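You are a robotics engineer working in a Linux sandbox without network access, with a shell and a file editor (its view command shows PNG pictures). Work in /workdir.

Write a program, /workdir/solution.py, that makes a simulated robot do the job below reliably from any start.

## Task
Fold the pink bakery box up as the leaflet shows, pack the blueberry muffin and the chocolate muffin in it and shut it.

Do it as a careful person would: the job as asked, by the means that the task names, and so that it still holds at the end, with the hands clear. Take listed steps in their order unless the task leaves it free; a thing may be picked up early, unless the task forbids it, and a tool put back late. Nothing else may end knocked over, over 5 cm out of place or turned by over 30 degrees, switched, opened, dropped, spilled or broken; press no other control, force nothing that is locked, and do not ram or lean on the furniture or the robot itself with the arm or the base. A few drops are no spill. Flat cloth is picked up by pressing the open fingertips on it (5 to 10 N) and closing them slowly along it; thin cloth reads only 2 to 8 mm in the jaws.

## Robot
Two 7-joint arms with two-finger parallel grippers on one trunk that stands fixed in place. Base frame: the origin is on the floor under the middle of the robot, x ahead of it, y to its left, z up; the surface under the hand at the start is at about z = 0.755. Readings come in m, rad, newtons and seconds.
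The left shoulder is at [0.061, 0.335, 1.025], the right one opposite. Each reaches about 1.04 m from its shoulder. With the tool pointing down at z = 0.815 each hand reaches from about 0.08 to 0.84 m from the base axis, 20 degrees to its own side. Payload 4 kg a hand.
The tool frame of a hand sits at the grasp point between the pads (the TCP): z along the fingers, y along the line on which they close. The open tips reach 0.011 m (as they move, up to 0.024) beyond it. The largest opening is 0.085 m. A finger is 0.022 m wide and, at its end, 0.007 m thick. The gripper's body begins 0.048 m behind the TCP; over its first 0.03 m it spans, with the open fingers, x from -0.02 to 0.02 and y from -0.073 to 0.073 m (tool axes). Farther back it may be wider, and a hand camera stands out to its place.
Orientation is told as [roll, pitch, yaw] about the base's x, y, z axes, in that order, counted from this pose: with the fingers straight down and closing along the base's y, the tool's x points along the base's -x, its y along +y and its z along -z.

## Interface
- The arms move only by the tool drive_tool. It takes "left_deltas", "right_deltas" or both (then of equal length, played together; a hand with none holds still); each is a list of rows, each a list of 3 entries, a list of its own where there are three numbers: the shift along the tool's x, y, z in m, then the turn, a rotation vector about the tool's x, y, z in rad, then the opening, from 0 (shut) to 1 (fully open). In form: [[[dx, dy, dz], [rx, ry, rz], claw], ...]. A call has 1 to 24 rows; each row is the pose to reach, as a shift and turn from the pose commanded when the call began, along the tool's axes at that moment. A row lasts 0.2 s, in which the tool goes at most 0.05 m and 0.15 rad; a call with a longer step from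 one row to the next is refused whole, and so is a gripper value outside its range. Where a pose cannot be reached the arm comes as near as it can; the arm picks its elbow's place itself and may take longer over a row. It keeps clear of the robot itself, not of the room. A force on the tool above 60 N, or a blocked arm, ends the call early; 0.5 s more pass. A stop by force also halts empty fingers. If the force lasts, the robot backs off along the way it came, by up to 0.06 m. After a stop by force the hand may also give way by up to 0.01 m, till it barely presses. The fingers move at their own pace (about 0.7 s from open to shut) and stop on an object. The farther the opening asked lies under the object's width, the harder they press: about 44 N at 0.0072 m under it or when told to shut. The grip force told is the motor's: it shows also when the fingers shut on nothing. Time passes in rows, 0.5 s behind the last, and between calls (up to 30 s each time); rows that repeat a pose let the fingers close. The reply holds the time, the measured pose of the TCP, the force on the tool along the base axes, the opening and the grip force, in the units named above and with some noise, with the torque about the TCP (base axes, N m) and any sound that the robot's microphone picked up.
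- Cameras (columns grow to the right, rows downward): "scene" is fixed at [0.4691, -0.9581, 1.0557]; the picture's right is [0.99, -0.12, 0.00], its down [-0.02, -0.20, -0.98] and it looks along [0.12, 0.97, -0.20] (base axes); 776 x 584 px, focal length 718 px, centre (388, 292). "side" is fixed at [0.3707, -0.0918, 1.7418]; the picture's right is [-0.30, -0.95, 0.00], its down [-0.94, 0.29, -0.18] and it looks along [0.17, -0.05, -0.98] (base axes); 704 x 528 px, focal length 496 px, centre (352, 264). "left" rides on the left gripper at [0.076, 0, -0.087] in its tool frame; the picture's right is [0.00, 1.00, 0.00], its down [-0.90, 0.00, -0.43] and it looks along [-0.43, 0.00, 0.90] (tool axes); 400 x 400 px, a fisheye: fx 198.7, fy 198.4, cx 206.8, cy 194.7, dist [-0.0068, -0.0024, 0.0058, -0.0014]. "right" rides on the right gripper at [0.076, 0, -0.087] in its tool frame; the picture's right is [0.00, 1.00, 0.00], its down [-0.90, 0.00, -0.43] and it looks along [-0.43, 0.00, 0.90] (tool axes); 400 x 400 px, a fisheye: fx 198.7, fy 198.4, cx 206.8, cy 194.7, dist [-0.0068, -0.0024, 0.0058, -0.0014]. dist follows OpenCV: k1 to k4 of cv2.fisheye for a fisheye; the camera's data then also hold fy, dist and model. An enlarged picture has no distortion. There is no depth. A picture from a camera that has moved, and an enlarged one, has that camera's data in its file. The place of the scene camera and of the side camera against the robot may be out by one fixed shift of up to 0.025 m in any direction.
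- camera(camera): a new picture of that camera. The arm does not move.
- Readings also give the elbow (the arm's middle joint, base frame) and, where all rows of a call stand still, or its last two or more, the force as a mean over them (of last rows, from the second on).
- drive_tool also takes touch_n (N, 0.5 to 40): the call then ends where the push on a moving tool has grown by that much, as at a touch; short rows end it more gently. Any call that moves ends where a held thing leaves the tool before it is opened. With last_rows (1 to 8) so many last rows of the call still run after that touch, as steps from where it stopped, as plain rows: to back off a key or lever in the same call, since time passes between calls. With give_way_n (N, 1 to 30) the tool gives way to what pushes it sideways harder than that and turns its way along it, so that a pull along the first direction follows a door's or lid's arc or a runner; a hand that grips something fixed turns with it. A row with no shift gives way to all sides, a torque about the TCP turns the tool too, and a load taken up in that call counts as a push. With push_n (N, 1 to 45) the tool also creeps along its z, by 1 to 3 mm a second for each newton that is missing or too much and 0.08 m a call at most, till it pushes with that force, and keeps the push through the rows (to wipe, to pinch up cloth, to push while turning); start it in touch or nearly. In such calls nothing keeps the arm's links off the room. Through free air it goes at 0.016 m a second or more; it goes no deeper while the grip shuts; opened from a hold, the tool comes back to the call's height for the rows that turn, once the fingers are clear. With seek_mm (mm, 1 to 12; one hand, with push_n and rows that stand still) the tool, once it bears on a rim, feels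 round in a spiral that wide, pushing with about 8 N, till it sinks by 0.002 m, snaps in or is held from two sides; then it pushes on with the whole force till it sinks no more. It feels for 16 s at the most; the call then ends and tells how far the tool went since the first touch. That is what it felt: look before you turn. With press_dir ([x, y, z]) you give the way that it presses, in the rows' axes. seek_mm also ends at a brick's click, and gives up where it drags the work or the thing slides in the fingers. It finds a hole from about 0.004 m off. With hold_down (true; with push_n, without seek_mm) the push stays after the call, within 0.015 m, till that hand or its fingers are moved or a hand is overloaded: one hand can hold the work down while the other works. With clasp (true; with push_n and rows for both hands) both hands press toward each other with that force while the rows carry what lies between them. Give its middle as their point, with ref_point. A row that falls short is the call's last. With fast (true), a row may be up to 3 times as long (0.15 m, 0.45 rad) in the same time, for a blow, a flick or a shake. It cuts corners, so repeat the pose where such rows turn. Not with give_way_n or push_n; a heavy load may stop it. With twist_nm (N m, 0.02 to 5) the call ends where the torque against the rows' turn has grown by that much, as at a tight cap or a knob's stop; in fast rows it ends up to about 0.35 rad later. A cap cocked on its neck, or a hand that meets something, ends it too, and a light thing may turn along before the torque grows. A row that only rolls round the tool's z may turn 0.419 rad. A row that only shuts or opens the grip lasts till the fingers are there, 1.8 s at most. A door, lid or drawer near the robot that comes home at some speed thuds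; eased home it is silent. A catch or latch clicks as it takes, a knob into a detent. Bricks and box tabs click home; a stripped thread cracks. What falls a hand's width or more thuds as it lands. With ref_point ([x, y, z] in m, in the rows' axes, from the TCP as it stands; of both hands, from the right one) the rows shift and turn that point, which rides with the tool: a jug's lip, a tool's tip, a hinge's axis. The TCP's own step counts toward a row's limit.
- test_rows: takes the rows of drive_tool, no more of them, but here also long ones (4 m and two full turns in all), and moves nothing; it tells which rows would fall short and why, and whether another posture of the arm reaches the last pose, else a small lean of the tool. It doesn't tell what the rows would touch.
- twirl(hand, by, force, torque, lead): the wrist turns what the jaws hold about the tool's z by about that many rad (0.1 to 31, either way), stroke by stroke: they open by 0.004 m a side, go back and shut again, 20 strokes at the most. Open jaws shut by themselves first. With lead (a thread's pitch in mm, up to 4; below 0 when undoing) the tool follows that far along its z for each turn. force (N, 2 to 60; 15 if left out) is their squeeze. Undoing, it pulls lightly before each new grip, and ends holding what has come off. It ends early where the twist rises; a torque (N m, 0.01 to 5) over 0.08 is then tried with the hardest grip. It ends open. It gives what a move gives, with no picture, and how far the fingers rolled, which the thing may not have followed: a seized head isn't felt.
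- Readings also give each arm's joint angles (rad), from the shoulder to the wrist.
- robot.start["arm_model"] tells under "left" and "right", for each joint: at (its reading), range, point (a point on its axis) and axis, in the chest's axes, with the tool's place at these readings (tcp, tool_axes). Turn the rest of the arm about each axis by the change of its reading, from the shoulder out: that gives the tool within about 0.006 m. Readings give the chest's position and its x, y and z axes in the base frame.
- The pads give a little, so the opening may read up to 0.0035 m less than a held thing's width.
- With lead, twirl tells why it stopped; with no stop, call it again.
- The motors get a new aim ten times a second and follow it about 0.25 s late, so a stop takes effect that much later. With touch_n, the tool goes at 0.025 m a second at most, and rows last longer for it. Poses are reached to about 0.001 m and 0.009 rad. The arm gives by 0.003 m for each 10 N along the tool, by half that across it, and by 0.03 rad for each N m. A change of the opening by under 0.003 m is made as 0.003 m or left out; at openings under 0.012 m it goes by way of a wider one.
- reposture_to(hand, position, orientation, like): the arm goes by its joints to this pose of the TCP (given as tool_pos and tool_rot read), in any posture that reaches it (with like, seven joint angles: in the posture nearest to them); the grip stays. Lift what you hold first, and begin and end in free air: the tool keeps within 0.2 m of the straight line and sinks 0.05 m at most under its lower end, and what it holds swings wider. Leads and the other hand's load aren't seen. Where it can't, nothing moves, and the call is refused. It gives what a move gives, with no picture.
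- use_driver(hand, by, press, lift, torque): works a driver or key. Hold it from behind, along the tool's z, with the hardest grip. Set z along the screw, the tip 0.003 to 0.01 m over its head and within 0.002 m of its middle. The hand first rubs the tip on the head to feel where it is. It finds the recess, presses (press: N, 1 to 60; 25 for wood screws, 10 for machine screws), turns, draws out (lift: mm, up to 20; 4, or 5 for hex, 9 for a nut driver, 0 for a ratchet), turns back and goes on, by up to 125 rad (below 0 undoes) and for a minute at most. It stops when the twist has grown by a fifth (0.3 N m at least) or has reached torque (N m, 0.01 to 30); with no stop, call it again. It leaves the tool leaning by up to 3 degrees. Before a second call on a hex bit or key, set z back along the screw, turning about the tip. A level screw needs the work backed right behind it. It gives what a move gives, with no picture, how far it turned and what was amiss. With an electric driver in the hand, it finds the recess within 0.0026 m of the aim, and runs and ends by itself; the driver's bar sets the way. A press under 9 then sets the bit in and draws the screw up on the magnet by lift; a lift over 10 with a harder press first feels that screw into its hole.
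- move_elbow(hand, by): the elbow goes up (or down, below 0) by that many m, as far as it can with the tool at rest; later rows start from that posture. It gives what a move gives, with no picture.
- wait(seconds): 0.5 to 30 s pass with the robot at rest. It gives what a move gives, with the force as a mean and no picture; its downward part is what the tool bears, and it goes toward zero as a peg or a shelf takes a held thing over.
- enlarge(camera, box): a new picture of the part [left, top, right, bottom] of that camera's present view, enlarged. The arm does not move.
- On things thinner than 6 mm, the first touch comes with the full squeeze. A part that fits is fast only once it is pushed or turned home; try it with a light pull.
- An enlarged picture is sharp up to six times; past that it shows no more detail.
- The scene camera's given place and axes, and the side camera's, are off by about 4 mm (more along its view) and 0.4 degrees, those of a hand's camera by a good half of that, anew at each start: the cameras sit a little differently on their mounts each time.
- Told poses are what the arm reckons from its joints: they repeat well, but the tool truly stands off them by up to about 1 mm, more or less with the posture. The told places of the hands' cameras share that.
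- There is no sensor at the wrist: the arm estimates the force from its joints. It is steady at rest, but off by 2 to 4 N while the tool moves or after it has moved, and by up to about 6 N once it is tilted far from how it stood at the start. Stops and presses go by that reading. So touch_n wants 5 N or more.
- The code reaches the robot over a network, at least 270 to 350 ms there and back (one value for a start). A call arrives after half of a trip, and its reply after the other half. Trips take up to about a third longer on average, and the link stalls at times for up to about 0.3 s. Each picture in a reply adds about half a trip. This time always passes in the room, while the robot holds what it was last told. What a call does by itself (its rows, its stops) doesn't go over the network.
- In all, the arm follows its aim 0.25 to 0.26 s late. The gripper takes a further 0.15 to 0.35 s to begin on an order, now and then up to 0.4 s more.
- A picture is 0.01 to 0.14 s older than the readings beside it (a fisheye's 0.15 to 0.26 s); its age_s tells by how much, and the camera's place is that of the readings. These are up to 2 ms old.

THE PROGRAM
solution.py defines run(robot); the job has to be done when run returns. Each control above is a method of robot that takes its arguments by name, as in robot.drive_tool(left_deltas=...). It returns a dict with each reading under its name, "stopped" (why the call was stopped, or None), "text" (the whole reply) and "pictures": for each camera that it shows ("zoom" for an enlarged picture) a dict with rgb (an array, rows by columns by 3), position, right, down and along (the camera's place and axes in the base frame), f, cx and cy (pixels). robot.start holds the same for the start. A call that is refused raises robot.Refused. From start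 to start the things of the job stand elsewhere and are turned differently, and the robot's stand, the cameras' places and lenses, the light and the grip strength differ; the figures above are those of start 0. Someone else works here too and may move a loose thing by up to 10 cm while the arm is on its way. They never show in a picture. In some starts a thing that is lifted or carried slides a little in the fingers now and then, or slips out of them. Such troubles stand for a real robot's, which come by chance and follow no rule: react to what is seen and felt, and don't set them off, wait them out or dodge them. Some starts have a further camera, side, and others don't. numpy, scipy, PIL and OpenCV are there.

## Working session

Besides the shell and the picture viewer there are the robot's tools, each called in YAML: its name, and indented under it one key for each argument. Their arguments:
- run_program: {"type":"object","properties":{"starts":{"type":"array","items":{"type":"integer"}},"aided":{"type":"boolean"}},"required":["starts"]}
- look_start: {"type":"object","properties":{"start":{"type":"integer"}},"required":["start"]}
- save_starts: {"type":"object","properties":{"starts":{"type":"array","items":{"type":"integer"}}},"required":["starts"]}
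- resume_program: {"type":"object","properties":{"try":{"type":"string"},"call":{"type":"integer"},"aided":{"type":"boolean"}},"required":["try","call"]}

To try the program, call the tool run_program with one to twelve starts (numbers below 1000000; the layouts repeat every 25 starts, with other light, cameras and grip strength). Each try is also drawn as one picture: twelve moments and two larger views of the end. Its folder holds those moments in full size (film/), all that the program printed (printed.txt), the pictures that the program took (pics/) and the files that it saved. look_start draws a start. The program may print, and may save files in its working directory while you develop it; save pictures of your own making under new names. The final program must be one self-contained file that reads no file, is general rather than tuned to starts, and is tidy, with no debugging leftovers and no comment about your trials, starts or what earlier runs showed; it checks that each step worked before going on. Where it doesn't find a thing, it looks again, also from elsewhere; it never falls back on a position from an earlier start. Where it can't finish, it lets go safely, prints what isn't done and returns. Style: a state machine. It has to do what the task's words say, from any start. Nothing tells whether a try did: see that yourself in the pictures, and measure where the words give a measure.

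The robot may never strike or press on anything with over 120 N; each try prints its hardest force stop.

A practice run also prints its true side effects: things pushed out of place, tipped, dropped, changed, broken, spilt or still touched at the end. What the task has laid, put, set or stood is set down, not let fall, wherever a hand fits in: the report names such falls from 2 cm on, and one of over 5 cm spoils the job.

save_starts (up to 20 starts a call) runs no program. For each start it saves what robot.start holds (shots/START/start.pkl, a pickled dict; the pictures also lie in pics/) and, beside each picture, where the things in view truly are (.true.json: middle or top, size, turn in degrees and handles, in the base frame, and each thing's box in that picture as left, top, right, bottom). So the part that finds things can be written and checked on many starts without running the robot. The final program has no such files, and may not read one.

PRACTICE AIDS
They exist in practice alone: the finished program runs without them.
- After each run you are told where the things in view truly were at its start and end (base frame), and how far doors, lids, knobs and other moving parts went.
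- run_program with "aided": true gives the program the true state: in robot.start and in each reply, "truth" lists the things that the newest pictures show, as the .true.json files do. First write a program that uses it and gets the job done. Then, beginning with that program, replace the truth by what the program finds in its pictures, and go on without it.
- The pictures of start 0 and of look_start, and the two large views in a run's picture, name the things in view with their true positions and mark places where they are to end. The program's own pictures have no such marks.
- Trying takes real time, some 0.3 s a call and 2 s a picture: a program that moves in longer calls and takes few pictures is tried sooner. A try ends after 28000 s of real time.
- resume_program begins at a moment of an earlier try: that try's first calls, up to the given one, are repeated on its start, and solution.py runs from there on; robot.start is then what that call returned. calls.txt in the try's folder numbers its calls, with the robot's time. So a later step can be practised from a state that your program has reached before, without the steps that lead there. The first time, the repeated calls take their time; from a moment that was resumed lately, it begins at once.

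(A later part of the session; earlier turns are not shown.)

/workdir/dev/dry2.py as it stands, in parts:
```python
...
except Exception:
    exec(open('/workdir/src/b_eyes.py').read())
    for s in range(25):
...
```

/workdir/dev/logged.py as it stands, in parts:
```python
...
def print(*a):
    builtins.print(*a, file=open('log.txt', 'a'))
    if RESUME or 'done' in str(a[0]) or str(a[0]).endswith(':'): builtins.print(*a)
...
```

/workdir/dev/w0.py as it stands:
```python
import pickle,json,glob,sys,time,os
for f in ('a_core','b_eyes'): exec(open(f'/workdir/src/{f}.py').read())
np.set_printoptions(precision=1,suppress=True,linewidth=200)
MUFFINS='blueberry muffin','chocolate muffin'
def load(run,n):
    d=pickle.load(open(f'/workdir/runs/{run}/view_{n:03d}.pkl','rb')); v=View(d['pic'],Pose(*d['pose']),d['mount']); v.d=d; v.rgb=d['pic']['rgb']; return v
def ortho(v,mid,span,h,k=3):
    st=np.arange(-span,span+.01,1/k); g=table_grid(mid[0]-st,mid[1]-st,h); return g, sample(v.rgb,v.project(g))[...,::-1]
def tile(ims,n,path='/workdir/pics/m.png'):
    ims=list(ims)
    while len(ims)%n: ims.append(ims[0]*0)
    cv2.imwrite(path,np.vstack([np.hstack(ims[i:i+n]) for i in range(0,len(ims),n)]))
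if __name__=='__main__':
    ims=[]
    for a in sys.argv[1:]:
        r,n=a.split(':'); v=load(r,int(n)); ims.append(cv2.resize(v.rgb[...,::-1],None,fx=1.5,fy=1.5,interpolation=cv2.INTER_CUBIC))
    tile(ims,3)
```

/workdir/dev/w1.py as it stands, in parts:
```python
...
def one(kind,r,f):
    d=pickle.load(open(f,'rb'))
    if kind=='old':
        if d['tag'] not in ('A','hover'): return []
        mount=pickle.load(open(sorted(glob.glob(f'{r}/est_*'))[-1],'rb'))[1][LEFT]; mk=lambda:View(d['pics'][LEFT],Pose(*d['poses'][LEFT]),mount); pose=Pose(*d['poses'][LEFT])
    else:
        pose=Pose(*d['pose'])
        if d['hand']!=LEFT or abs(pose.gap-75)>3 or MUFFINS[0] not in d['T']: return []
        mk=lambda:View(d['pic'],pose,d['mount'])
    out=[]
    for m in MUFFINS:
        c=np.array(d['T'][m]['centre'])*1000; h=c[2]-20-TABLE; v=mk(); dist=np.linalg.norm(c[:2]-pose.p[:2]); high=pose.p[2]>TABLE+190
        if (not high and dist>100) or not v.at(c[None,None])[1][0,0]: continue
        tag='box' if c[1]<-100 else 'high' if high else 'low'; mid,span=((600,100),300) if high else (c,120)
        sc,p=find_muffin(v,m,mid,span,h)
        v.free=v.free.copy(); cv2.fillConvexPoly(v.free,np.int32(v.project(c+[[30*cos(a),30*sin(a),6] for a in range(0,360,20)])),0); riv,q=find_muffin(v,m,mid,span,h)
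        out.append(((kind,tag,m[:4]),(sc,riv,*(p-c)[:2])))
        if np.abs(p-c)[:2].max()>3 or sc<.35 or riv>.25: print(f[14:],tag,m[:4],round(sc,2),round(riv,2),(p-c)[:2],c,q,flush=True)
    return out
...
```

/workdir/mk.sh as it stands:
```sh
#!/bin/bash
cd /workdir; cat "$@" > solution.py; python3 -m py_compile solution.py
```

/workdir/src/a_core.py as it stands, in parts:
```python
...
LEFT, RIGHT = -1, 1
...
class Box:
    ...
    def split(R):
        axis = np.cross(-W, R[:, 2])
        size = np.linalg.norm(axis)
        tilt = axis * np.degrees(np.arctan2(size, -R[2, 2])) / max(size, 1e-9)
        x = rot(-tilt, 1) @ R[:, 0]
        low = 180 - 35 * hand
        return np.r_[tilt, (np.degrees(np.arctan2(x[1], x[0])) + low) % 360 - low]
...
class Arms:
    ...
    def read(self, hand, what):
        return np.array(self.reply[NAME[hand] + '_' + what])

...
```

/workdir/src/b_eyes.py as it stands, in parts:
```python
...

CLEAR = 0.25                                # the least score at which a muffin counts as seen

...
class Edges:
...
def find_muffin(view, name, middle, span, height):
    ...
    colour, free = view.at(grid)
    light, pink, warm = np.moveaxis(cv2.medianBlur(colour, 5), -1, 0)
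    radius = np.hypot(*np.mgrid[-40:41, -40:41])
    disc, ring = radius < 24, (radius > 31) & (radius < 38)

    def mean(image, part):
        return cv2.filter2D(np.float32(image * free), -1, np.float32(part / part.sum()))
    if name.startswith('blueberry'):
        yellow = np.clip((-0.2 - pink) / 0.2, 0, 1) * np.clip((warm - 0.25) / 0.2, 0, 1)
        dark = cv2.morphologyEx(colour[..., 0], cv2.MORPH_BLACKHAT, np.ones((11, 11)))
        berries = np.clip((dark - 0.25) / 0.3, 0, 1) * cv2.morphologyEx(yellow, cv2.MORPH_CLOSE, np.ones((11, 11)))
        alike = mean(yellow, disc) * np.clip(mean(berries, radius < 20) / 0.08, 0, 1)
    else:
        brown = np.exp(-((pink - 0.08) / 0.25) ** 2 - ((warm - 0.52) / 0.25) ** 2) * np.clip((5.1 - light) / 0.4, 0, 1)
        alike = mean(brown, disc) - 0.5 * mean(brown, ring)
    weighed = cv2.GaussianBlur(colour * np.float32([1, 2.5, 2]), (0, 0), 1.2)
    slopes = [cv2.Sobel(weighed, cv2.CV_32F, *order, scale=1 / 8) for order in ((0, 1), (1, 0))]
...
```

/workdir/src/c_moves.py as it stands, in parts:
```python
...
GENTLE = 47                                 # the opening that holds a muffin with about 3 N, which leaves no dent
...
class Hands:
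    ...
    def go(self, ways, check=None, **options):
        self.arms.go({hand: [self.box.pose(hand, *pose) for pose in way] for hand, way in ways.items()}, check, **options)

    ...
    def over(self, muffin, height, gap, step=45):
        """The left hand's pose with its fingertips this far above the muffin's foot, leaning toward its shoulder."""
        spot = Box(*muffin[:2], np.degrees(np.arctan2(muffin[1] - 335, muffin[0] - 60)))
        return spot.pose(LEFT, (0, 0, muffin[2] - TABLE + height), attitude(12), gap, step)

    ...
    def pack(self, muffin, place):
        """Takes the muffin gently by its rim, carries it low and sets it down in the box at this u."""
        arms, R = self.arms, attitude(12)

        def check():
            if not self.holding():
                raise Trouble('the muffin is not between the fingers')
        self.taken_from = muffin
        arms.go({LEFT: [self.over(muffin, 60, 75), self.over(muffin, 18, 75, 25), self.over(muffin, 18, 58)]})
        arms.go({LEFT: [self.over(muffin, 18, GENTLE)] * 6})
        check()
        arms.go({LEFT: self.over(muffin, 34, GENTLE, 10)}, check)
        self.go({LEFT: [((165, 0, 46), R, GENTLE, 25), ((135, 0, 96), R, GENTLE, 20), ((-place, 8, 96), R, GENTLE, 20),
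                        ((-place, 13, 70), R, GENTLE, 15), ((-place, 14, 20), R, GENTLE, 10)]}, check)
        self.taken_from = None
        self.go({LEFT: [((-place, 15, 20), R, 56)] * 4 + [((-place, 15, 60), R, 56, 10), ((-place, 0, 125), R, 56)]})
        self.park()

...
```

View /workdir/pics/m.png

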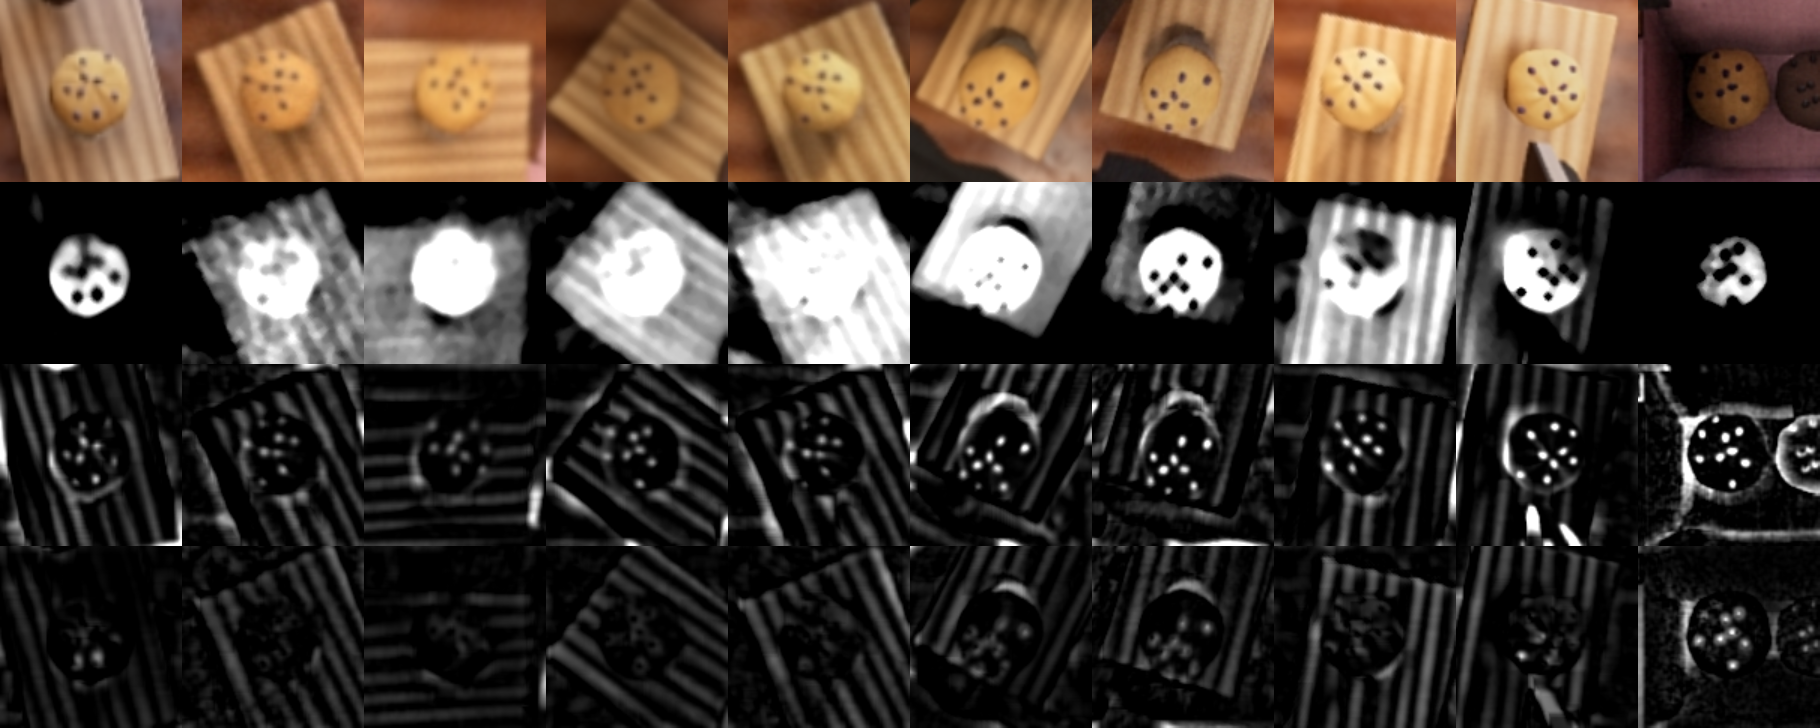

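```bash
cd /workdir && python3 - <<'EOF'
p='src/b_eyes.py'; s=open(p).read()
a=s.index("        yellow = np.clip((-0.2 - pink)"); b=s.index("    else:\n        brown")
new='''        yellow = cv2.morphologyEx(np.clip((-0.15 - pink) / 0.25, 0, 1), cv2.MORPH_CLOSE, np.ones((9, 9)))
        soft = cv2.GaussianBlur(colour[..., 0], (0, 0), 1.5)
        xx, xy, yy = (cv2.Sobel(soft, cv2.CV_32F, *order, scale=1 / 4) for order in ((2, 0), (1, 1), (0, 2)))
        berries = np.clip(((xx + yy) / 2 - np.hypot((xx - yy) / 2, xy) - 0.005) / 0.005, 0, 1) * yellow * (warm > 0.3)
        alike = (mean(yellow, disc) - 0.2 * mean(yellow, ring)) * np.clip(mean(berries, disc) / 0.04, 0, 1)
'''
open(p,'w').write(s[:a]+new+s[b:])
EOF
sed -i 's/sc<.35 or riv>.25/sc<.35 or riv>(.2 if m[0]=="b" else .4)/' dev/w1.py; time python3 dev/w1.py
```

```text
040_start0/look_104.pkl low blue 0.22 0.11 [24. -8.] [497.  79. 787.] [557.  77. 767.]
043_start10/look_005.pkl high choc 0.62 0.41 [-1. -3.] [563. 205. 787.] [317.  80. 767.]
043_start18/look_005.pkl high choc 0.76 0.38 [ 2. -4.] [456. 199. 788.] [317.  81. 768.]
043_start15/look_005.pkl high choc 0.61 0.28 [-4. -3.] [661. 219. 787.] [657.  62. 767.]
043_start23/look_116.pkl low blue 0.1 0.0 [4. 0.] [498. 259. 787.] [555. 259. 767.]
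043_start23/look_141.pkl box blue 0.02 0.01 [5. 4.] [ 407. -134.  767.] [570. 278. 747.]
043_start23/look_141.pkl box choc 0.3 0.3 [-66.  41.] [ 482. -217.  777.] [ 416. -176.  757.]
048_start48/look_005.pkl high choc 0.47 0.42 [-1. -3.] [594. 230. 787.] [320.  83. 767.]
058_start3/view_006.pkl high blue 0.61 0.02 [ 4. -1.] [543. 160. 787.] [588. 134. 767.]
058_start3/view_008.pkl high blue 0.87 0.01 [4. 1.] [543. 160. 787.] [539. 209. 767.]
058_start5/view_006.pkl high blue 0.64 0.29 [-1. -1.] [592. 144. 787.] [612. 266. 767.]
058_start5/view_008.pkl high blue 0.83 0.32 [-1. -1.] [592. 144. 787.] [611. 276. 767.]
058_start6/view_008.pkl high blue 0.49 0.06 [-1.  4.] [686. 186. 787.] [644. 219. 767.]
058_start6/view_010.pkl high blue 0.48 0.04 [0. 4.] [686. 186. 787.] [563. 223. 767.]
('new', 'box', 'blue') 5 mean [0.86 0.   1.   0.  ] sd [0.15 0.   0.63 0.63] min [ 0.58  0.    0.   -1.  ] max [0.98 0.   2.   1.  ]
('new', 'box', 'choc') 7 mean [0.7  0.2  0.86 0.14] sd [0.07 0.04 0.64 0.64] min [ 0.6   0.13  0.   -1.  ] max [0.82 0.26 2.   1.  ]
('new', 'high', 'blue') 11 mean [0.64 0.07 0.45 0.82] sd [0.15 0.11 1.78 2.08] min [ 0.46  0.01 -1.   -2.  ] max [0.87 0.32 4.   4.  ]
('new', 'high', 'choc') 11 mean [0.72 0.21 0.73 0.64] sd [0.11 0.05 1.48 1.87] min [ 0.52  0.13 -1.   -2.  ] max [0.87 0.3  3.   3.  ]
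('new', 'low', 'blue') 11 mean [0.68 0.04 1.18 1.18] sd [0.12 0.06 0.57 1.03] min [ 0.4  0.   0.  -1. ] max [0.86 0.19 2.   3.  ]
('new', 'low', 'choc') 12 mean [0.7  0.17 0.92 0.75] sd [0.13 0.04 0.76 0.83] min [ 0.5   0.09  0.   -2.  ] max [0.92 0.25 2.   1.  ]
('old', 'box', 'blue') 1 mean [0.02 0.01 5.   4.  ] sd [0. 0. 0. 0.] min [0.02 0.01 5.   4.  ] max [0.02 0.01 5.   4.  ]
('old', 'box', 'choc') 1 mean [  0.3   0.3 -66.   41. ] sd [0. 0. 0. 0.] min [  0.3   0.3 -66.   41. ] max [  0.3   0.3 -66.   41. ]
('old', 'high', 'blue') 30 mean [ 0.65  0.04  0.03 -0.9 ] sd [0.1  0.02 1.11 1.27] min [ 0.47  0.   -2.   -3.  ] max [0.89 0.1  2.   1.  ]
('old', 'high', 'choc') 30 mean [ 0.71  0.3  -0.07 -1.3 ] sd [0.11 0.06 1.44 1.16] min [ 0.44  0.2  -4.   -4.  ] max [0.85 0.42 2.   1.  ]
('old', 'low', 'blue') 21 mean [0.68 0.02 2.19 0.62] sd [0.18 0.02 4.96 2.15] min [ 0.1  0.   0.  -8. ] max [ 0.83  0.11 24.    3.  ]
('old', 'low', 'choc') 16 mean [0.82 0.16 1.25 0.88] sd [0.08 0.05 0.83 0.78] min [ 0.55  0.07  0.   -1.  ] max [0.92 0.25 3.   2.  ]
real	0m40.606s
user	1m17.555s
sys	0m2.611s
```

```bash
cd /workdir && sed -i 's/^CLEAR = 0.25 /CLEAR = 0.35 /' src/b_eyes.py && tail -22 runs/043_start23/log.txt | cut -c1-200; python3 - <<'EOF'
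exec(open('/workdir/dev/w0.py').read().split("\nif __name__")[0])
ims=[]
for f in sorted(glob.glob('/workdir/runs/043_start23/look_1[34]*.pkl')):
    d=pickle.load(open(f,'rb')); print(f,d['tag'],d['T']['blueberry muffin'])
    for h in d['pics']: ims.append(cv2.resize(d['pics'][h]['rgb'][...,::-1],None,fx=1.2,fy=1.2))
tile(ims,4)
EOF
```

```text
[107] t=295 fold_side -1 (470.0, -188.0, -92.0) [ 0. -1.] lfe=89 lo=90 lt=81 li=98
  TXT 108 ['heard: click']
[114] t=307 latch -1 (470.0, -188.0, -92.0) [0. 0.] lt=88 li=91
[128] t=333 pack chocolate muffin (475.0, -188.0, -92.0) [-0.2  5. ] fro=89 bac=67 lid=3
    {'choc': [29, 7, 2, 0]}
pack: the muffin is not between the fingers
[139] t=348 pack blueberry muffin (475.0, -188.0, -92.0) [0. 0.] 
    {'blue': [456, -9, 865, 33]}
  TXT 140 ['heard: thud']
    {'blue': [-52, -70, -8, 82]}
[152] t=372 pack blueberry muffin (472.0, -201.0, -96.0) [13.1 -2.5] bac=65
    {'blue': [-48, 11, -6, 82], 'choc': [27, 6, 2, 0]}
[173] t=429 fold_far_flaps (475.0, -203.0, -96.0) [1.7 3.2] bac=89 tuc=62 lw=96
    {'blue': [-48, 11, -6, 82], 'choc': [27, 6, 2, 0]}
[186] t=462 fold_near_wing (475.0, -203.0, -96.0) [0. 0.] rw=97
[199] t=491 shut (485.0, -200.0, -88.0) [-4.   9.6] bac=91 lid=53 lw=89
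    {'blue': [-47, 11, -6, 82], 'choc': [27, 6, 2, 0]}
[212] t=521 shut (497.0, -199.0, -79.0) [-0.6 12. ] 
    {'blue': [-46, 10, -6, 82], 'choc': [27, 11, 2, 0]}
[225] t=552 shut (509.0, -196.0, -70.0) [-0.7 12.4] 
    {'blue': [-45, 10, -6, 82], 'choc': [27, 17, 2, 0]}
not done: ('shut',)
/workdir/runs/043_start23/look_130.pkl hover {'name': 'blueberry muffin', 'centre': [0.498, 0.259, 0.787], 'size': [0.054, 0.054, 0.04], 'yaw': 73.0, 'tilt': 0, 'foot_top_z': [0.767, 0.806]}
/workdir/runs/043_start23/look_139.pkl ('pack', 'blueberry muffin') {'name': 'blueberry muffin', 'centre': [0.456, -0.009, 0.885], 'size': [0.054, 0.054, 0.04], 'yaw': -8.0, 'tilt': 33, 'foot_top_z': [0.853, 0.918]}
/workdir/runs/043_start23/look_141.pkl hover {'name': 'blueberry muffin', 'centre': [0.407, -0.134, 0.767], 'size': [0.054, 0.054, 0.04], 'yaw': 60.0, 'tilt': 82, 'foot_top_z': [0.733, 0.801]}
```

View /workdir/pics/m.png

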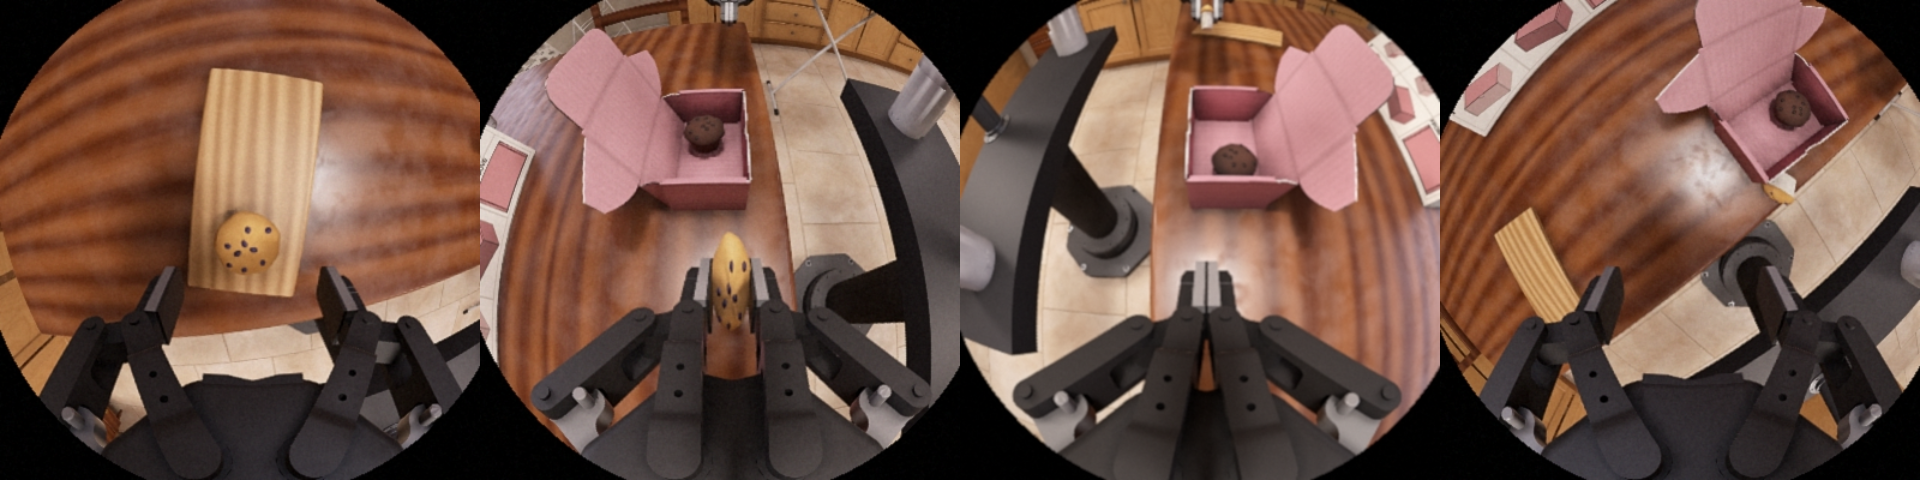

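```bash
cd /workdir && python3 - <<'EOF'
p='src/c_moves.py'; s=open(p).read()
s=s.replace('''        arms.go({LEFT: self.over(muffin, 34, GENTLE, 10)}, check)
''','''        arms.go({LEFT: self.over(muffin, 34, GENTLE, 10)}, check)
        check()
''')
open(p,'w').write(s)
EOF
./mk.sh src/a_core.py src/b_eyes.py src/c_moves.py src/d_job.py dev/logged.py
```

```text
(no output)
```

run_program:
  starts: [11,12,14,16,17,19,20,21,24,26]

```text
start 11: the program ran to its end; ended at 539 s after 191 calls; force stops 0; side effects: none; picture: runs/059_start11/film.png
truly, at the start (base frame, m): pink bakery box middle [0.492, -0.184, 0.756], turned -79.0 degrees; blueberry muffin middle [0.472, 0.189, 0.787], turned 81.0 degrees; pink bakery box inside top [0.496, -0.183, 0.757], turned -79.0 degrees; chocolate muffin middle [0.57, 0.174, 0.787], turned 121.0 degrees; muffin board middle [0.521, 0.182, 0.761], turned -99.0 degrees; pink bakery box left inner wall middle [0.459, -0.014, 0.756], turned to -0.0 degrees (shut 90.0, open 0.0); pink bakery box front wall middle [0.42, -0.198, 0.756], turned to 0.0 degrees (shut 90.0, open 0.0); pink bakery box left front ear middle [0.403, -0.107, 0.756], turned to -0.0 degrees (shut 90.0, open 0.0); pink bakery box left wall top middle [0.465, -0.046, 0.756], turned to -0.0 degrees (shut 90.0, open 0.0); pink bakery box left outer wall middle [0.472, -0.079, 0.756], turned to -0.0 degrees (shut 90.0, open 0.0); pink bakery box right front ear middle [0.439, -0.288, 0.756], turned to -0.0 degrees (shut 90.0, open 0.0); pink bakery box back wall middle [0.566, -0.169, 0.756], turned to -0.0 degrees (shut 90.0, open 0.0); pink bakery box left back ear middle [0.546, -0.079, 0.756], turned to 0.0 degrees (shut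 90.0, open 0.0); pink bakery box right outer wall middle [0.513, -0.289, 0.756], turned to -0.0 degrees (shut 90.0, open 0.0); pink bakery box left lid wing middle [0.62, -0.067, 0.756], turned to 0.0 degrees (shut 90.0, open 0.0); pink bakery box right wall top middle [0.519, -0.321, 0.756], turned to -0.0 degrees (shut 90.0, open 0.0)
truly, at the end (base frame, m): pink bakery box middle [0.434, -0.187, 0.756], turned -93.0 degrees; blueberry muffin middle [0.448, -0.216, 0.777], turned 9.0 degrees; pink bakery box inside top [0.438, -0.187, 0.757], turned -93.0 degrees; pink bakery box left wall top middle [0.438, -0.113, 0.818], turned to 87.3 degrees (shut 90.0, open 0.0); pink bakery box right wall top middle [0.43, -0.261, 0.818], turned to 89.1 degrees (shut 90.0, open 0.0); pink bakery box left outer wall middle [0.438, -0.111, 0.787], turned to 89.6 degrees (shut 90.0, open 0.0); pink bakery box left front ear middle [0.412, -0.112, 0.785], turned to 89.3 degrees (shut 90.0, open 0.0); pink bakery box right outer wall middle [0.43, -0.263, 0.787], turned to 89.6 degrees (shut 90.0, open 0.0); pink bakery box right front ear middle [0.405, -0.259, 0.785], turned to 89.3 degrees (shut 90.0, open 0.0); pink bakery box left inner wall middle [0.437, -0.116, 0.788], turned to 92.1 degrees (shut 90.0, open 0.0); pink bakery box left lid wing middle [0.438, -0.122, 0.793], turned to 95.5 degrees (shut 90.0, open 0.0); pink bakery box right inner wall middle [0.43, -0.258, 0.788], turned to 90.2 degrees (shut 90.0, open 0.0); pink bakery box right lid wing middle [0.431, -0.252, 0.793], turned to 96.4 degrees (shut 90.0, open 0.0); pink bakery box left back ear middle [0.462, -0.115, 0.785], turned to 89.4 degrees (shut 90.0, open 0.0); pink bakery box right back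 ear middle [0.454, -0.262, 0.785], turned to 89.4 degrees (shut 90.0, open 0.0); pink bakery box lid middle [0.434, -0.187, 0.816], turned to 91.5 degrees (shut 90.0, open 0.0)
truly, parts that move: pink bakery box left inner wall turns from 90 (shut) to 0 (open) degrees: -0 at the start, -0 to 105.8 on the way, 92.1 at the end; pink bakery box front wall turns from 90 (shut) to 0 (open) degrees: 0 at the start, 0 to 150.4 on the way, 89.2 at the end; pink bakery box left front ear turns from 90 (shut) to 0 (open) degrees: -0 at the start, -27.7 to 151.9 on the way, 89.3 at the end; pink bakery box left wall top turns from 90 (shut) to 0 (open) degrees: -0 at the start, -0 to 88.8 on the way, 87.3 at the end; pink bakery box left outer wall turns from 90 (shut) to 0 (open) degrees: -0 at the start, -0 to 90.4 on the way, 89.6 at the end; pink bakery box right front ear turns from 90 (shut) to 0 (open) degrees: -0 at the start, -27.7 to 154.1 on the way, 89.3 at the end; pink bakery box back wall turns from 90 (shut) to 0 (open) degrees: -0 at the start, -0 to 145.9 on the way, 91.2 at the end; pink bakery box left back ear turns from 90 (shut) to 0 (open) degrees: 0 at the start, -17.8 to 155.7 on the way, 89.4 at the end
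done

start 12: the program ran to its end; ended at 581 s after 205 calls; force stops 0; side effects: none; picture: runs/059_start12/film.png
truly, at the start (base frame, m): pink bakery box middle [0.498, -0.123, 0.756], turned -74.0 degrees; blueberry muffin middle [0.558, 0.152, 0.787], turned -133.0 degrees; pink bakery box inside top [0.502, -0.122, 0.757], turned -74.0 degrees; chocolate muffin middle [0.485, 0.22, 0.787], turned -93.0 degrees; muffin board middle [0.521, 0.186, 0.761], turned 47.0 degrees; pink bakery box right outer wall middle [0.527, -0.226, 0.756], turned to -0.0 degrees (shut 90.0, open 0.0); pink bakery box right front ear middle [0.453, -0.232, 0.756], turned to -0.0 degrees (shut 90.0, open 0.0); pink bakery box right wall top middle [0.536, -0.258, 0.756], turned to -0.0 degrees (shut 90.0, open 0.0); pink bakery box right inner wall middle [0.545, -0.29, 0.756], turned to -0.0 degrees (shut 90.0, open 0.0); pink bakery box right back ear middle [0.593, -0.192, 0.756], turned to 0.0 degrees (shut 90.0, open 0.0); pink bakery box front wall middle [0.427, -0.144, 0.756], turned to 0.0 degrees (shut 90.0, open 0.0); pink bakery box back wall middle [0.57, -0.103, 0.756], turned to -0.0 degrees (shut 90.0, open 0.0); pink bakery box left inner wall middle [0.451, 0.043, 0.756], turned to -0.0 degrees (shut 90.0, open 0.0); pink bakery box right lid wing middle [0.665, -0.17, 0.756], turned to 0.0 degrees (shut 90.0, open 0.0); pink bakery box left front ear middle [0.403, -0.055, 0.756], turned to -0.0 degrees (shut 90.0, open 0.0); pink bakery box left wall top middle [0.46, 0.012, 0.756], turned to -0.0 degrees (shut 90.0, open 0.0)
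truly, at the end (base frame, m): pink bakery box middle [0.426, -0.186, 0.756], turned -86.0 degrees; blueberry muffin middle [0.443, -0.213, 0.777], turned 162.0 degrees; pink bakery box inside top [0.43, -0.186, 0.757], turned -86.0 degrees; chocolate muffin middle [0.44, -0.156, 0.777], turned -160.0 degrees; pink bakery box left wall top middle [0.421, -0.112, 0.818], turned to 87.9 degrees (shut 90.0, open 0.0); pink bakery box right wall top middle [0.432, -0.259, 0.818], turned to 88.0 degrees (shut 90.0, open 0.0); pink bakery box left outer wall middle [0.421, -0.11, 0.787], turned to 89.6 degrees (shut 90.0, open 0.0); pink bakery box right outer wall middle [0.432, -0.262, 0.787], turned to 89.6 degrees (shut 90.0, open 0.0); pink bakery box right front ear middle [0.407, -0.261, 0.785], turned to 89.3 degrees (shut 90.0, open 0.0); pink bakery box left front ear middle [0.396, -0.114, 0.785], turned to 89.3 degrees (shut 90.0, open 0.0); pink bakery box left inner wall middle [0.421, -0.115, 0.788], turned to 91.4 degrees (shut 90.0, open 0.0); pink bakery box right inner wall middle [0.432, -0.257, 0.788], turned to 91.3 degrees (shut 90.0, open 0.0); pink bakery box left lid wing middle [0.423, -0.121, 0.793], turned to 95.8 degrees (shut 90.0, open 0.0); pink bakery box right lid wing middle [0.432, -0.25, 0.794], turned to 98.7 degrees (shut 90.0, open 0.0); pink bakery box left back ear middle [0.445, -0.111, 0.785], turned to 89.4 degrees (shut 90.0, open 0.0); pink bakery box right back ear middle [0.456, -0.257, 0.785], turned to 89.4 degrees (shut 90.0, open 0.0)
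truly, parts that move: pink bakery box right outer wall turns from 90 (shut) to 0 (open) degrees: -0 at the start, -0 to 90.4 on the way, 89.6 at the end; pink bakery box right front ear turns from 90 (shut) to 0 (open) degrees: -0 at the start, -27.7 to 154.8 on the way, 89.3 at the end; pink bakery box right wall top turns from 90 (shut) to 0 (open) degrees: -0 at the start, -0 to 88 on the way, 88 at the end; pink bakery box right inner wall turns from 90 (shut) to 0 (open) degrees: -0 at the start, -0 to 106.3 on the way, 91.3 at the end; pink bakery box right back ear turns from 90 (shut) to 0 (open) degrees: 0 at the start, -17.9 to 151 on the way, 89.4 at the end; pink bakery box front wall turns from 90 (shut) to 0 (open) degrees: 0 at the start, 0 to 149.8 on the way, 89.2 at the end; pink bakery box back wall turns from 90 (shut) to 0 (open) degrees: -0 at the start, -0 to 145.9 on the way, 91.2 at the end; pink bakery box left inner wall turns from 90 (shut) to 0 (open) degrees: -0 at the start, -0 to 107.6 on the way, 91.4 at the end
done

start 14: the program ran to its end; ended at 561 s after 199 calls; force stops 0; side effects: none; picture: runs/059_start14/film.png
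truly, at the start (base frame, m): pink bakery box middle [0.462, -0.096, 0.756], turned -115.0 degrees; blueberry muffin middle [0.572, 0.134, 0.788], turned 176.0 degrees; pink bakery box inside top [0.466, -0.097, 0.757], turned -115.0 degrees; chocolate muffin middle [0.579, 0.234, 0.787], turned -144.0 degrees; pink bakery box right back ear middle [0.489, -0.21, 0.756], turned to 0.0 degrees (shut 90.0, open 0.0); pink bakery box right lid wing middle [0.558, -0.24, 0.756], turned to -0.0 degrees (shut 90.0, open 0.0); pink bakery box right outer wall middle [0.417, -0.193, 0.756], turned to 0.0 degrees (shut 90.0, open 0.0); pink bakery box back wall middle [0.53, -0.127, 0.756], turned to -0.0 degrees (shut 90.0, open 0.0); pink bakery box right wall top middle [0.403, -0.223, 0.756], turned to -0.0 degrees (shut 90.0, open 0.0); pink bakery box lid middle [0.596, -0.158, 0.756], turned to -0.0 degrees (shut 90.0, open 0.0); pink bakery box right inner wall middle [0.389, -0.252, 0.756], turned to -0.0 degrees (shut 90.0, open 0.0); pink bakery box right front ear middle [0.357, -0.148, 0.756], turned to 0.0 degrees (shut 90.0, open 0.0); pink bakery box tuck flap middle [0.66, -0.187, 0.756], turned to 0.0 degrees (shut 90.0, open 0.0); pink bakery box front wall middle [0.395, -0.064, 0.756], turned to 0.0 degrees (shut 90.0, open 0.0); pink bakery box left back ear middle [0.567, -0.043, 0.756], turned to 0.0 degrees (shut 90.0, open 0.0); pink bakery box left lid wing middle [0.634, -0.076, 0.756], turned to 0.0 degrees (shut 90.0, open 0.0)
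truly, at the end (base frame, m): pink bakery box middle [0.423, -0.191, 0.756], turned -85.0 degrees; blueberry muffin middle [0.439, -0.221, 0.777], turned 112.0 degrees; pink bakery box inside top [0.427, -0.191, 0.757], turned -85.0 degrees; chocolate muffin middle [0.435, -0.159, 0.777], turned 141.0 degrees; pink bakery box left wall top middle [0.417, -0.118, 0.818], turned to 88.0 degrees (shut 90.0, open 0.0); pink bakery box right wall top middle [0.429, -0.265, 0.818], turned to 88.1 degrees (shut 90.0, open 0.0); pink bakery box left outer wall middle [0.417, -0.116, 0.787], turned to 89.6 degrees (shut 90.0, open 0.0); pink bakery box right front ear middle [0.404, -0.267, 0.785], turned to 89.3 degrees (shut 90.0, open 0.0); pink bakery box left inner wall middle [0.417, -0.121, 0.788], turned to 91.4 degrees (shut 90.0, open 0.0); pink bakery box left lid wing middle [0.419, -0.125, 0.793], turned to 93.4 degrees (shut 90.0, open 0.0); pink bakery box left front ear middle [0.392, -0.12, 0.785], turned to 89.3 degrees (shut 90.0, open 0.0); pink bakery box right outer wall middle [0.43, -0.267, 0.787], turned to 89.6 degrees (shut 90.0, open 0.0); pink bakery box left back ear middle [0.441, -0.116, 0.785], turned to 89.4 degrees (shut 90.0, open 0.0); pink bakery box right inner wall middle [0.429, -0.262, 0.788], turned to 91.3 degrees (shut 90.0, open 0.0); pink bakery box right lid wing middle [0.43, -0.256, 0.794], turned to 96.9 degrees (shut 90.0, open 0.0); pink bakery box right back ear middle [0.454, -0.263, 0.785], turned to 89.4 degrees (shut 90.0, open 0.0)
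truly, parts that move: pink bakery box right back ear turns from 90 (shut) to 0 (open) degrees: 0 at the start, -18.3 to 153.2 on the way, 89.4 at the end; pink bakery box right lid wing turns from 90 (shut) to 0 (open) degrees: -0 at the start, -0.4 to 165.2 on the way, 96.9 at the end; pink bakery box right outer wall turns from 90 (shut) to 0 (open) degrees: 0 at the start, 0 to 90.4 on the way, 89.6 at the end; pink bakery box back wall turns from 90 (shut) to 0 (open) degrees: -0 at the start, -0 to 146 on the way, 91.1 at the end; pink bakery box right wall top turns from 90 (shut) to 0 (open) degrees: -0 at the start, -0 to 88.1 on the way, 88.1 at the end; pink bakery box lid turns from 90 (shut) to 0 (open) degrees: -0 at the start, -1 to 91.5 on the way, 91.5 at the end; pink bakery box right inner wall turns from 90 (shut) to 0 (open) degrees: -0 at the start, -0 to 106.1 on the way, 91.3 at the end; pink bakery box right front ear turns from 90 (shut) to 0 (open) degrees: 0 at the start, -30.4 to 152.9 on the way, 89.3 at the end
done

start 16: the program ran to its end; ended at 628 s after 228 calls; force stops 0; side effects: none; picture: runs/059_start16/film.png
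truly, at the start (base frame, m): pink bakery box middle [0.501, -0.112, 0.756], turned -78.0 degrees; blueberry muffin middle [0.53, 0.237, 0.787], turned -38.0 degrees; pink bakery box inside top [0.505, -0.111, 0.757], turned -78.0 degrees; chocolate muffin middle [0.468, 0.158, 0.788], turned 2.0 degrees; muffin board middle [0.499, 0.197, 0.762], turned 142.0 degrees; pink bakery box left inner wall middle [0.465, 0.057, 0.756], turned to -0.1 degrees (shut 90.0, open 0.0); pink bakery box front wall middle [0.429, -0.127, 0.756], turned to -0.0 degrees (shut 90.0, open 0.0); pink bakery box left wall top middle [0.472, 0.025, 0.756], turned to -0.1 degrees (shut 90.0, open 0.0); pink bakery box right front ear middle [0.449, -0.217, 0.756], turned to -0.0 degrees (shut 90.0, open 0.0); pink bakery box right outer wall middle [0.523, -0.216, 0.756], turned to -0.0 degrees (shut 90.0, open 0.0); pink bakery box left outer wall middle [0.479, -0.007, 0.756], turned to 0.1 degrees (shut 90.0, open 0.0); pink bakery box left front ear middle [0.411, -0.037, 0.756], turned to -0.0 degrees (shut 90.0, open 0.0); pink bakery box right wall top middle [0.53, -0.249, 0.756], turned to 0.0 degrees (shut 90.0, open 0.0); pink bakery box back wall middle [0.574, -0.096, 0.756], turned to 0.0 degrees (shut 90.0, open 0.0); pink bakery box right inner wall middle [0.537, -0.281, 0.756], turned to 0.0 degrees (shut 90.0, open 0.0); pink bakery box left back ear middle [0.553, -0.006, 0.756], turned to 0.0 degrees (shut 90.0, open 0.0)
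truly, at the end (base frame, m): pink bakery box middle [0.434, -0.19, 0.756], turned -85.0 degrees; blueberry muffin middle [0.445, -0.16, 0.777], turned -106.0 degrees; chocolate muffin middle [0.451, -0.216, 0.777], turned -59.0 degrees; pink bakery box left wall top middle [0.428, -0.117, 0.818], turned to 87.3 degrees (shut 90.0, open 0.0); pink bakery box right wall top middle [0.44, -0.264, 0.818], turned to 88.5 degrees (shut 90.0, open 0.0); pink bakery box right outer wall middle [0.441, -0.266, 0.787], turned to 89.6 degrees (shut 90.0, open 0.0); pink bakery box left outer wall middle [0.427, -0.114, 0.787], turned to 89.6 degrees (shut 90.0, open 0.0); pink bakery box left front ear middle [0.402, -0.119, 0.785], turned to 89.3 degrees (shut 90.0, open 0.0); pink bakery box right inner wall middle [0.44, -0.261, 0.788], turned to 90.9 degrees (shut 90.0, open 0.0); pink bakery box left inner wall middle [0.428, -0.12, 0.788], turned to 92.0 degrees (shut 90.0, open 0.0); pink bakery box right lid wing middle [0.441, -0.255, 0.793], turned to 96.0 degrees (shut 90.0, open 0.0); pink bakery box left lid wing middle [0.429, -0.125, 0.793], turned to 96.0 degrees (shut 90.0, open 0.0); pink bakery box left back ear middle [0.452, -0.115, 0.785], turned to 89.4 degrees (shut 90.0, open 0.0); pink bakery box lid middle [0.434, -0.19, 0.816], turned to 91.5 degrees (shut 90.0, open 0.0); pink bakery box front wall middle [0.39, -0.194, 0.787], turned to 89.2 degrees (shut 90.0, open 0.0); pink bakery box tuck flap middle [0.392, -0.194, 0.786], turned to 88.1 degrees (shut 90.0, open 0.0)
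truly, parts that move: pink bakery box left inner wall turns from 90 (shut) to 0 (open) degrees: -0.1 at the start, -0.1 to 107.2 on the way, 92 at the end; pink bakery box front wall turns from 90 (shut) to 0 (open) degrees: -0 at the start, -0 to 150.5 on the way, 89.2 at the end; pink bakery box left wall top turns from 90 (shut) to 0 (open) degrees: -0.1 at the start, -0.1 to 88.3 on the way, 87.3 at the end; pink bakery box right front ear turns from 90 (shut) to 0 (open) degrees: -0 at the start, -27.9 to 151.6 on the way, 89.3 at the end; pink bakery box right outer wall turns from 90 (shut) to 0 (open) degrees: -0 at the start, -0 to 90.4 on the way, 89.6 at the end; pink bakery box left outer wall turns from 90 (shut) to 0 (open) degrees: 0.1 at the start, 0 to 90.4 on the way, 89.6 at the end; pink bakery box left front ear turns from 90 (shut) to 0 (open) degrees: -0 at the start, -27.9 to 152.1 on the way, 89.3 at the end; pink bakery box right wall top turns from 90 (shut) to 0 (open) degrees: 0 at the start, 0 to 88.5 on the way, 88.5 at the end
done

start 17: the program ran to its end; ended at 614 s after 214 calls; force stops 0; side effects: none; picture: runs/059_start17/film.png
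truly, at the start (base frame, m): pink bakery box middle [0.471, -0.234, 0.756], turned -110.0 degrees; blueberry muffin middle [0.577, 0.081, 0.787], turned -175.0 degrees; pink bakery box inside top [0.475, -0.236, 0.757], turned -110.0 degrees; chocolate muffin middle [0.568, 0.181, 0.787], turned -135.0 degrees; pink bakery box right back ear middle [0.508, -0.346, 0.756], turned to 0.0 degrees (shut 90.0, open 0.0); pink bakery box right lid wing middle [0.579, -0.37, 0.756], turned to 0.0 degrees (shut 90.0, open 0.0); pink bakery box right outer wall middle [0.434, -0.335, 0.756], turned to -0.0 degrees (shut 90.0, open 0.0); pink bakery box right wall top middle [0.423, -0.366, 0.756], turned to -0.0 degrees (shut 90.0, open 0.0); pink bakery box right inner wall middle [0.412, -0.397, 0.756], turned to -0.0 degrees (shut 90.0, open 0.0); pink bakery box back wall middle [0.541, -0.26, 0.756], turned to -0.0 degrees (shut 90.0, open 0.0); pink bakery box lid middle [0.61, -0.285, 0.756], turned to -0.0 degrees (shut 90.0, open 0.0); pink bakery box right front ear middle [0.371, -0.296, 0.756], turned to -0.0 degrees (shut 90.0, open 0.0); pink bakery box tuck flap middle [0.676, -0.309, 0.756], turned to -0.0 degrees (shut 90.0, open 0.0); pink bakery box front wall middle [0.401, -0.209, 0.756], turned to 0.0 degrees (shut 90.0, open 0.0); muffin board middle [0.572, 0.131, 0.761], turned 5.0 degrees; pink bakery box left back ear middle [0.571, -0.173, 0.756], turned to 0.0 degrees (shut 90.0, open 0.0)
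truly, at the end (base frame, m): pink bakery box middle [0.423, -0.235, 0.756], turned -86.0 degrees; blueberry muffin middle [0.439, -0.264, 0.777], turned 125.0 degrees; pink bakery box inside top [0.427, -0.235, 0.757], turned -86.0 degrees; pink bakery box left wall top middle [0.418, -0.162, 0.818], turned to 86.9 degrees (shut 90.0, open 0.0); pink bakery box right wall top middle [0.428, -0.309, 0.818], turned to 88.5 degrees (shut 90.0, open 0.0); pink bakery box left outer wall middle [0.418, -0.159, 0.787], turned to 89.6 degrees (shut 90.0, open 0.0); pink bakery box right front ear middle [0.403, -0.31, 0.785], turned to 89.3 degrees (shut 90.0, open 0.0); pink bakery box right outer wall middle [0.428, -0.311, 0.787], turned to 89.6 degrees (shut 90.0, open 0.0); pink bakery box left front ear middle [0.393, -0.163, 0.785], turned to 89.3 degrees (shut 90.0, open 0.0); pink bakery box left inner wall middle [0.419, -0.165, 0.788], turned to 92.5 degrees (shut 90.0, open 0.0); pink bakery box left lid wing middle [0.42, -0.17, 0.794], turned to 96.4 degrees (shut 90.0, open 0.0); pink bakery box right inner wall middle [0.428, -0.306, 0.788], turned to 90.8 degrees (shut 90.0, open 0.0); pink bakery box right lid wing middle [0.429, -0.3, 0.794], turned to 96.3 degrees (shut 90.0, open 0.0); pink bakery box left back ear middle [0.443, -0.16, 0.785], turned to 89.4 degrees (shut 90.0, open 0.0); pink bakery box right back ear middle [0.452, -0.307, 0.785], turned to 89.4 degrees (shut 90.0, open 0.0); pink bakery box lid middle [0.423, -0.235, 0.816], turned to 91.5 degrees (shut 90.0, open 0.0)
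truly, parts that move: pink bakery box right back ear turns from 90 (shut) to 0 (open) degrees: 0 at the start, -21.4 to 153 on the way, 89.4 at the end; pink bakery box right lid wing turns from 90 (shut) to 0 (open) degrees: 0 at the start, -0.4 to 164.3 on the way, 96.3 at the end; pink bakery box right outer wall turns from 90 (shut) to 0 (open) degrees: -0 at the start, -0 to 90.4 on the way, 89.6 at the end; pink bakery box right wall top turns from 90 (shut) to 0 (open) degrees: -0 at the start, -0 to 88.5 on the way, 88.5 at the end; pink bakery box right inner wall turns from 90 (shut) to 0 (open) degrees: -0 at the start, -0 to 107.6 on the way, 90.8 at the end; pink bakery box back wall turns from 90 (shut) to 0 (open) degrees: -0 at the start, -0 to 147.1 on the way, 91.2 at the end; pink bakery box lid turns from 90 (shut) to 0 (open) degrees: -0 at the start, -2.3 to 91.5 on the way, 91.5 at the end; pink bakery box right front ear turns from 90 (shut) to 0 (open) degrees: -0 at the start, -27.7 to 154.5 on the way, 89.3 at the end
done

start 19: the program ran to its end; ended at 514 s after 188 calls; force stops 0; side effects: none; picture: runs/059_start19/film.png
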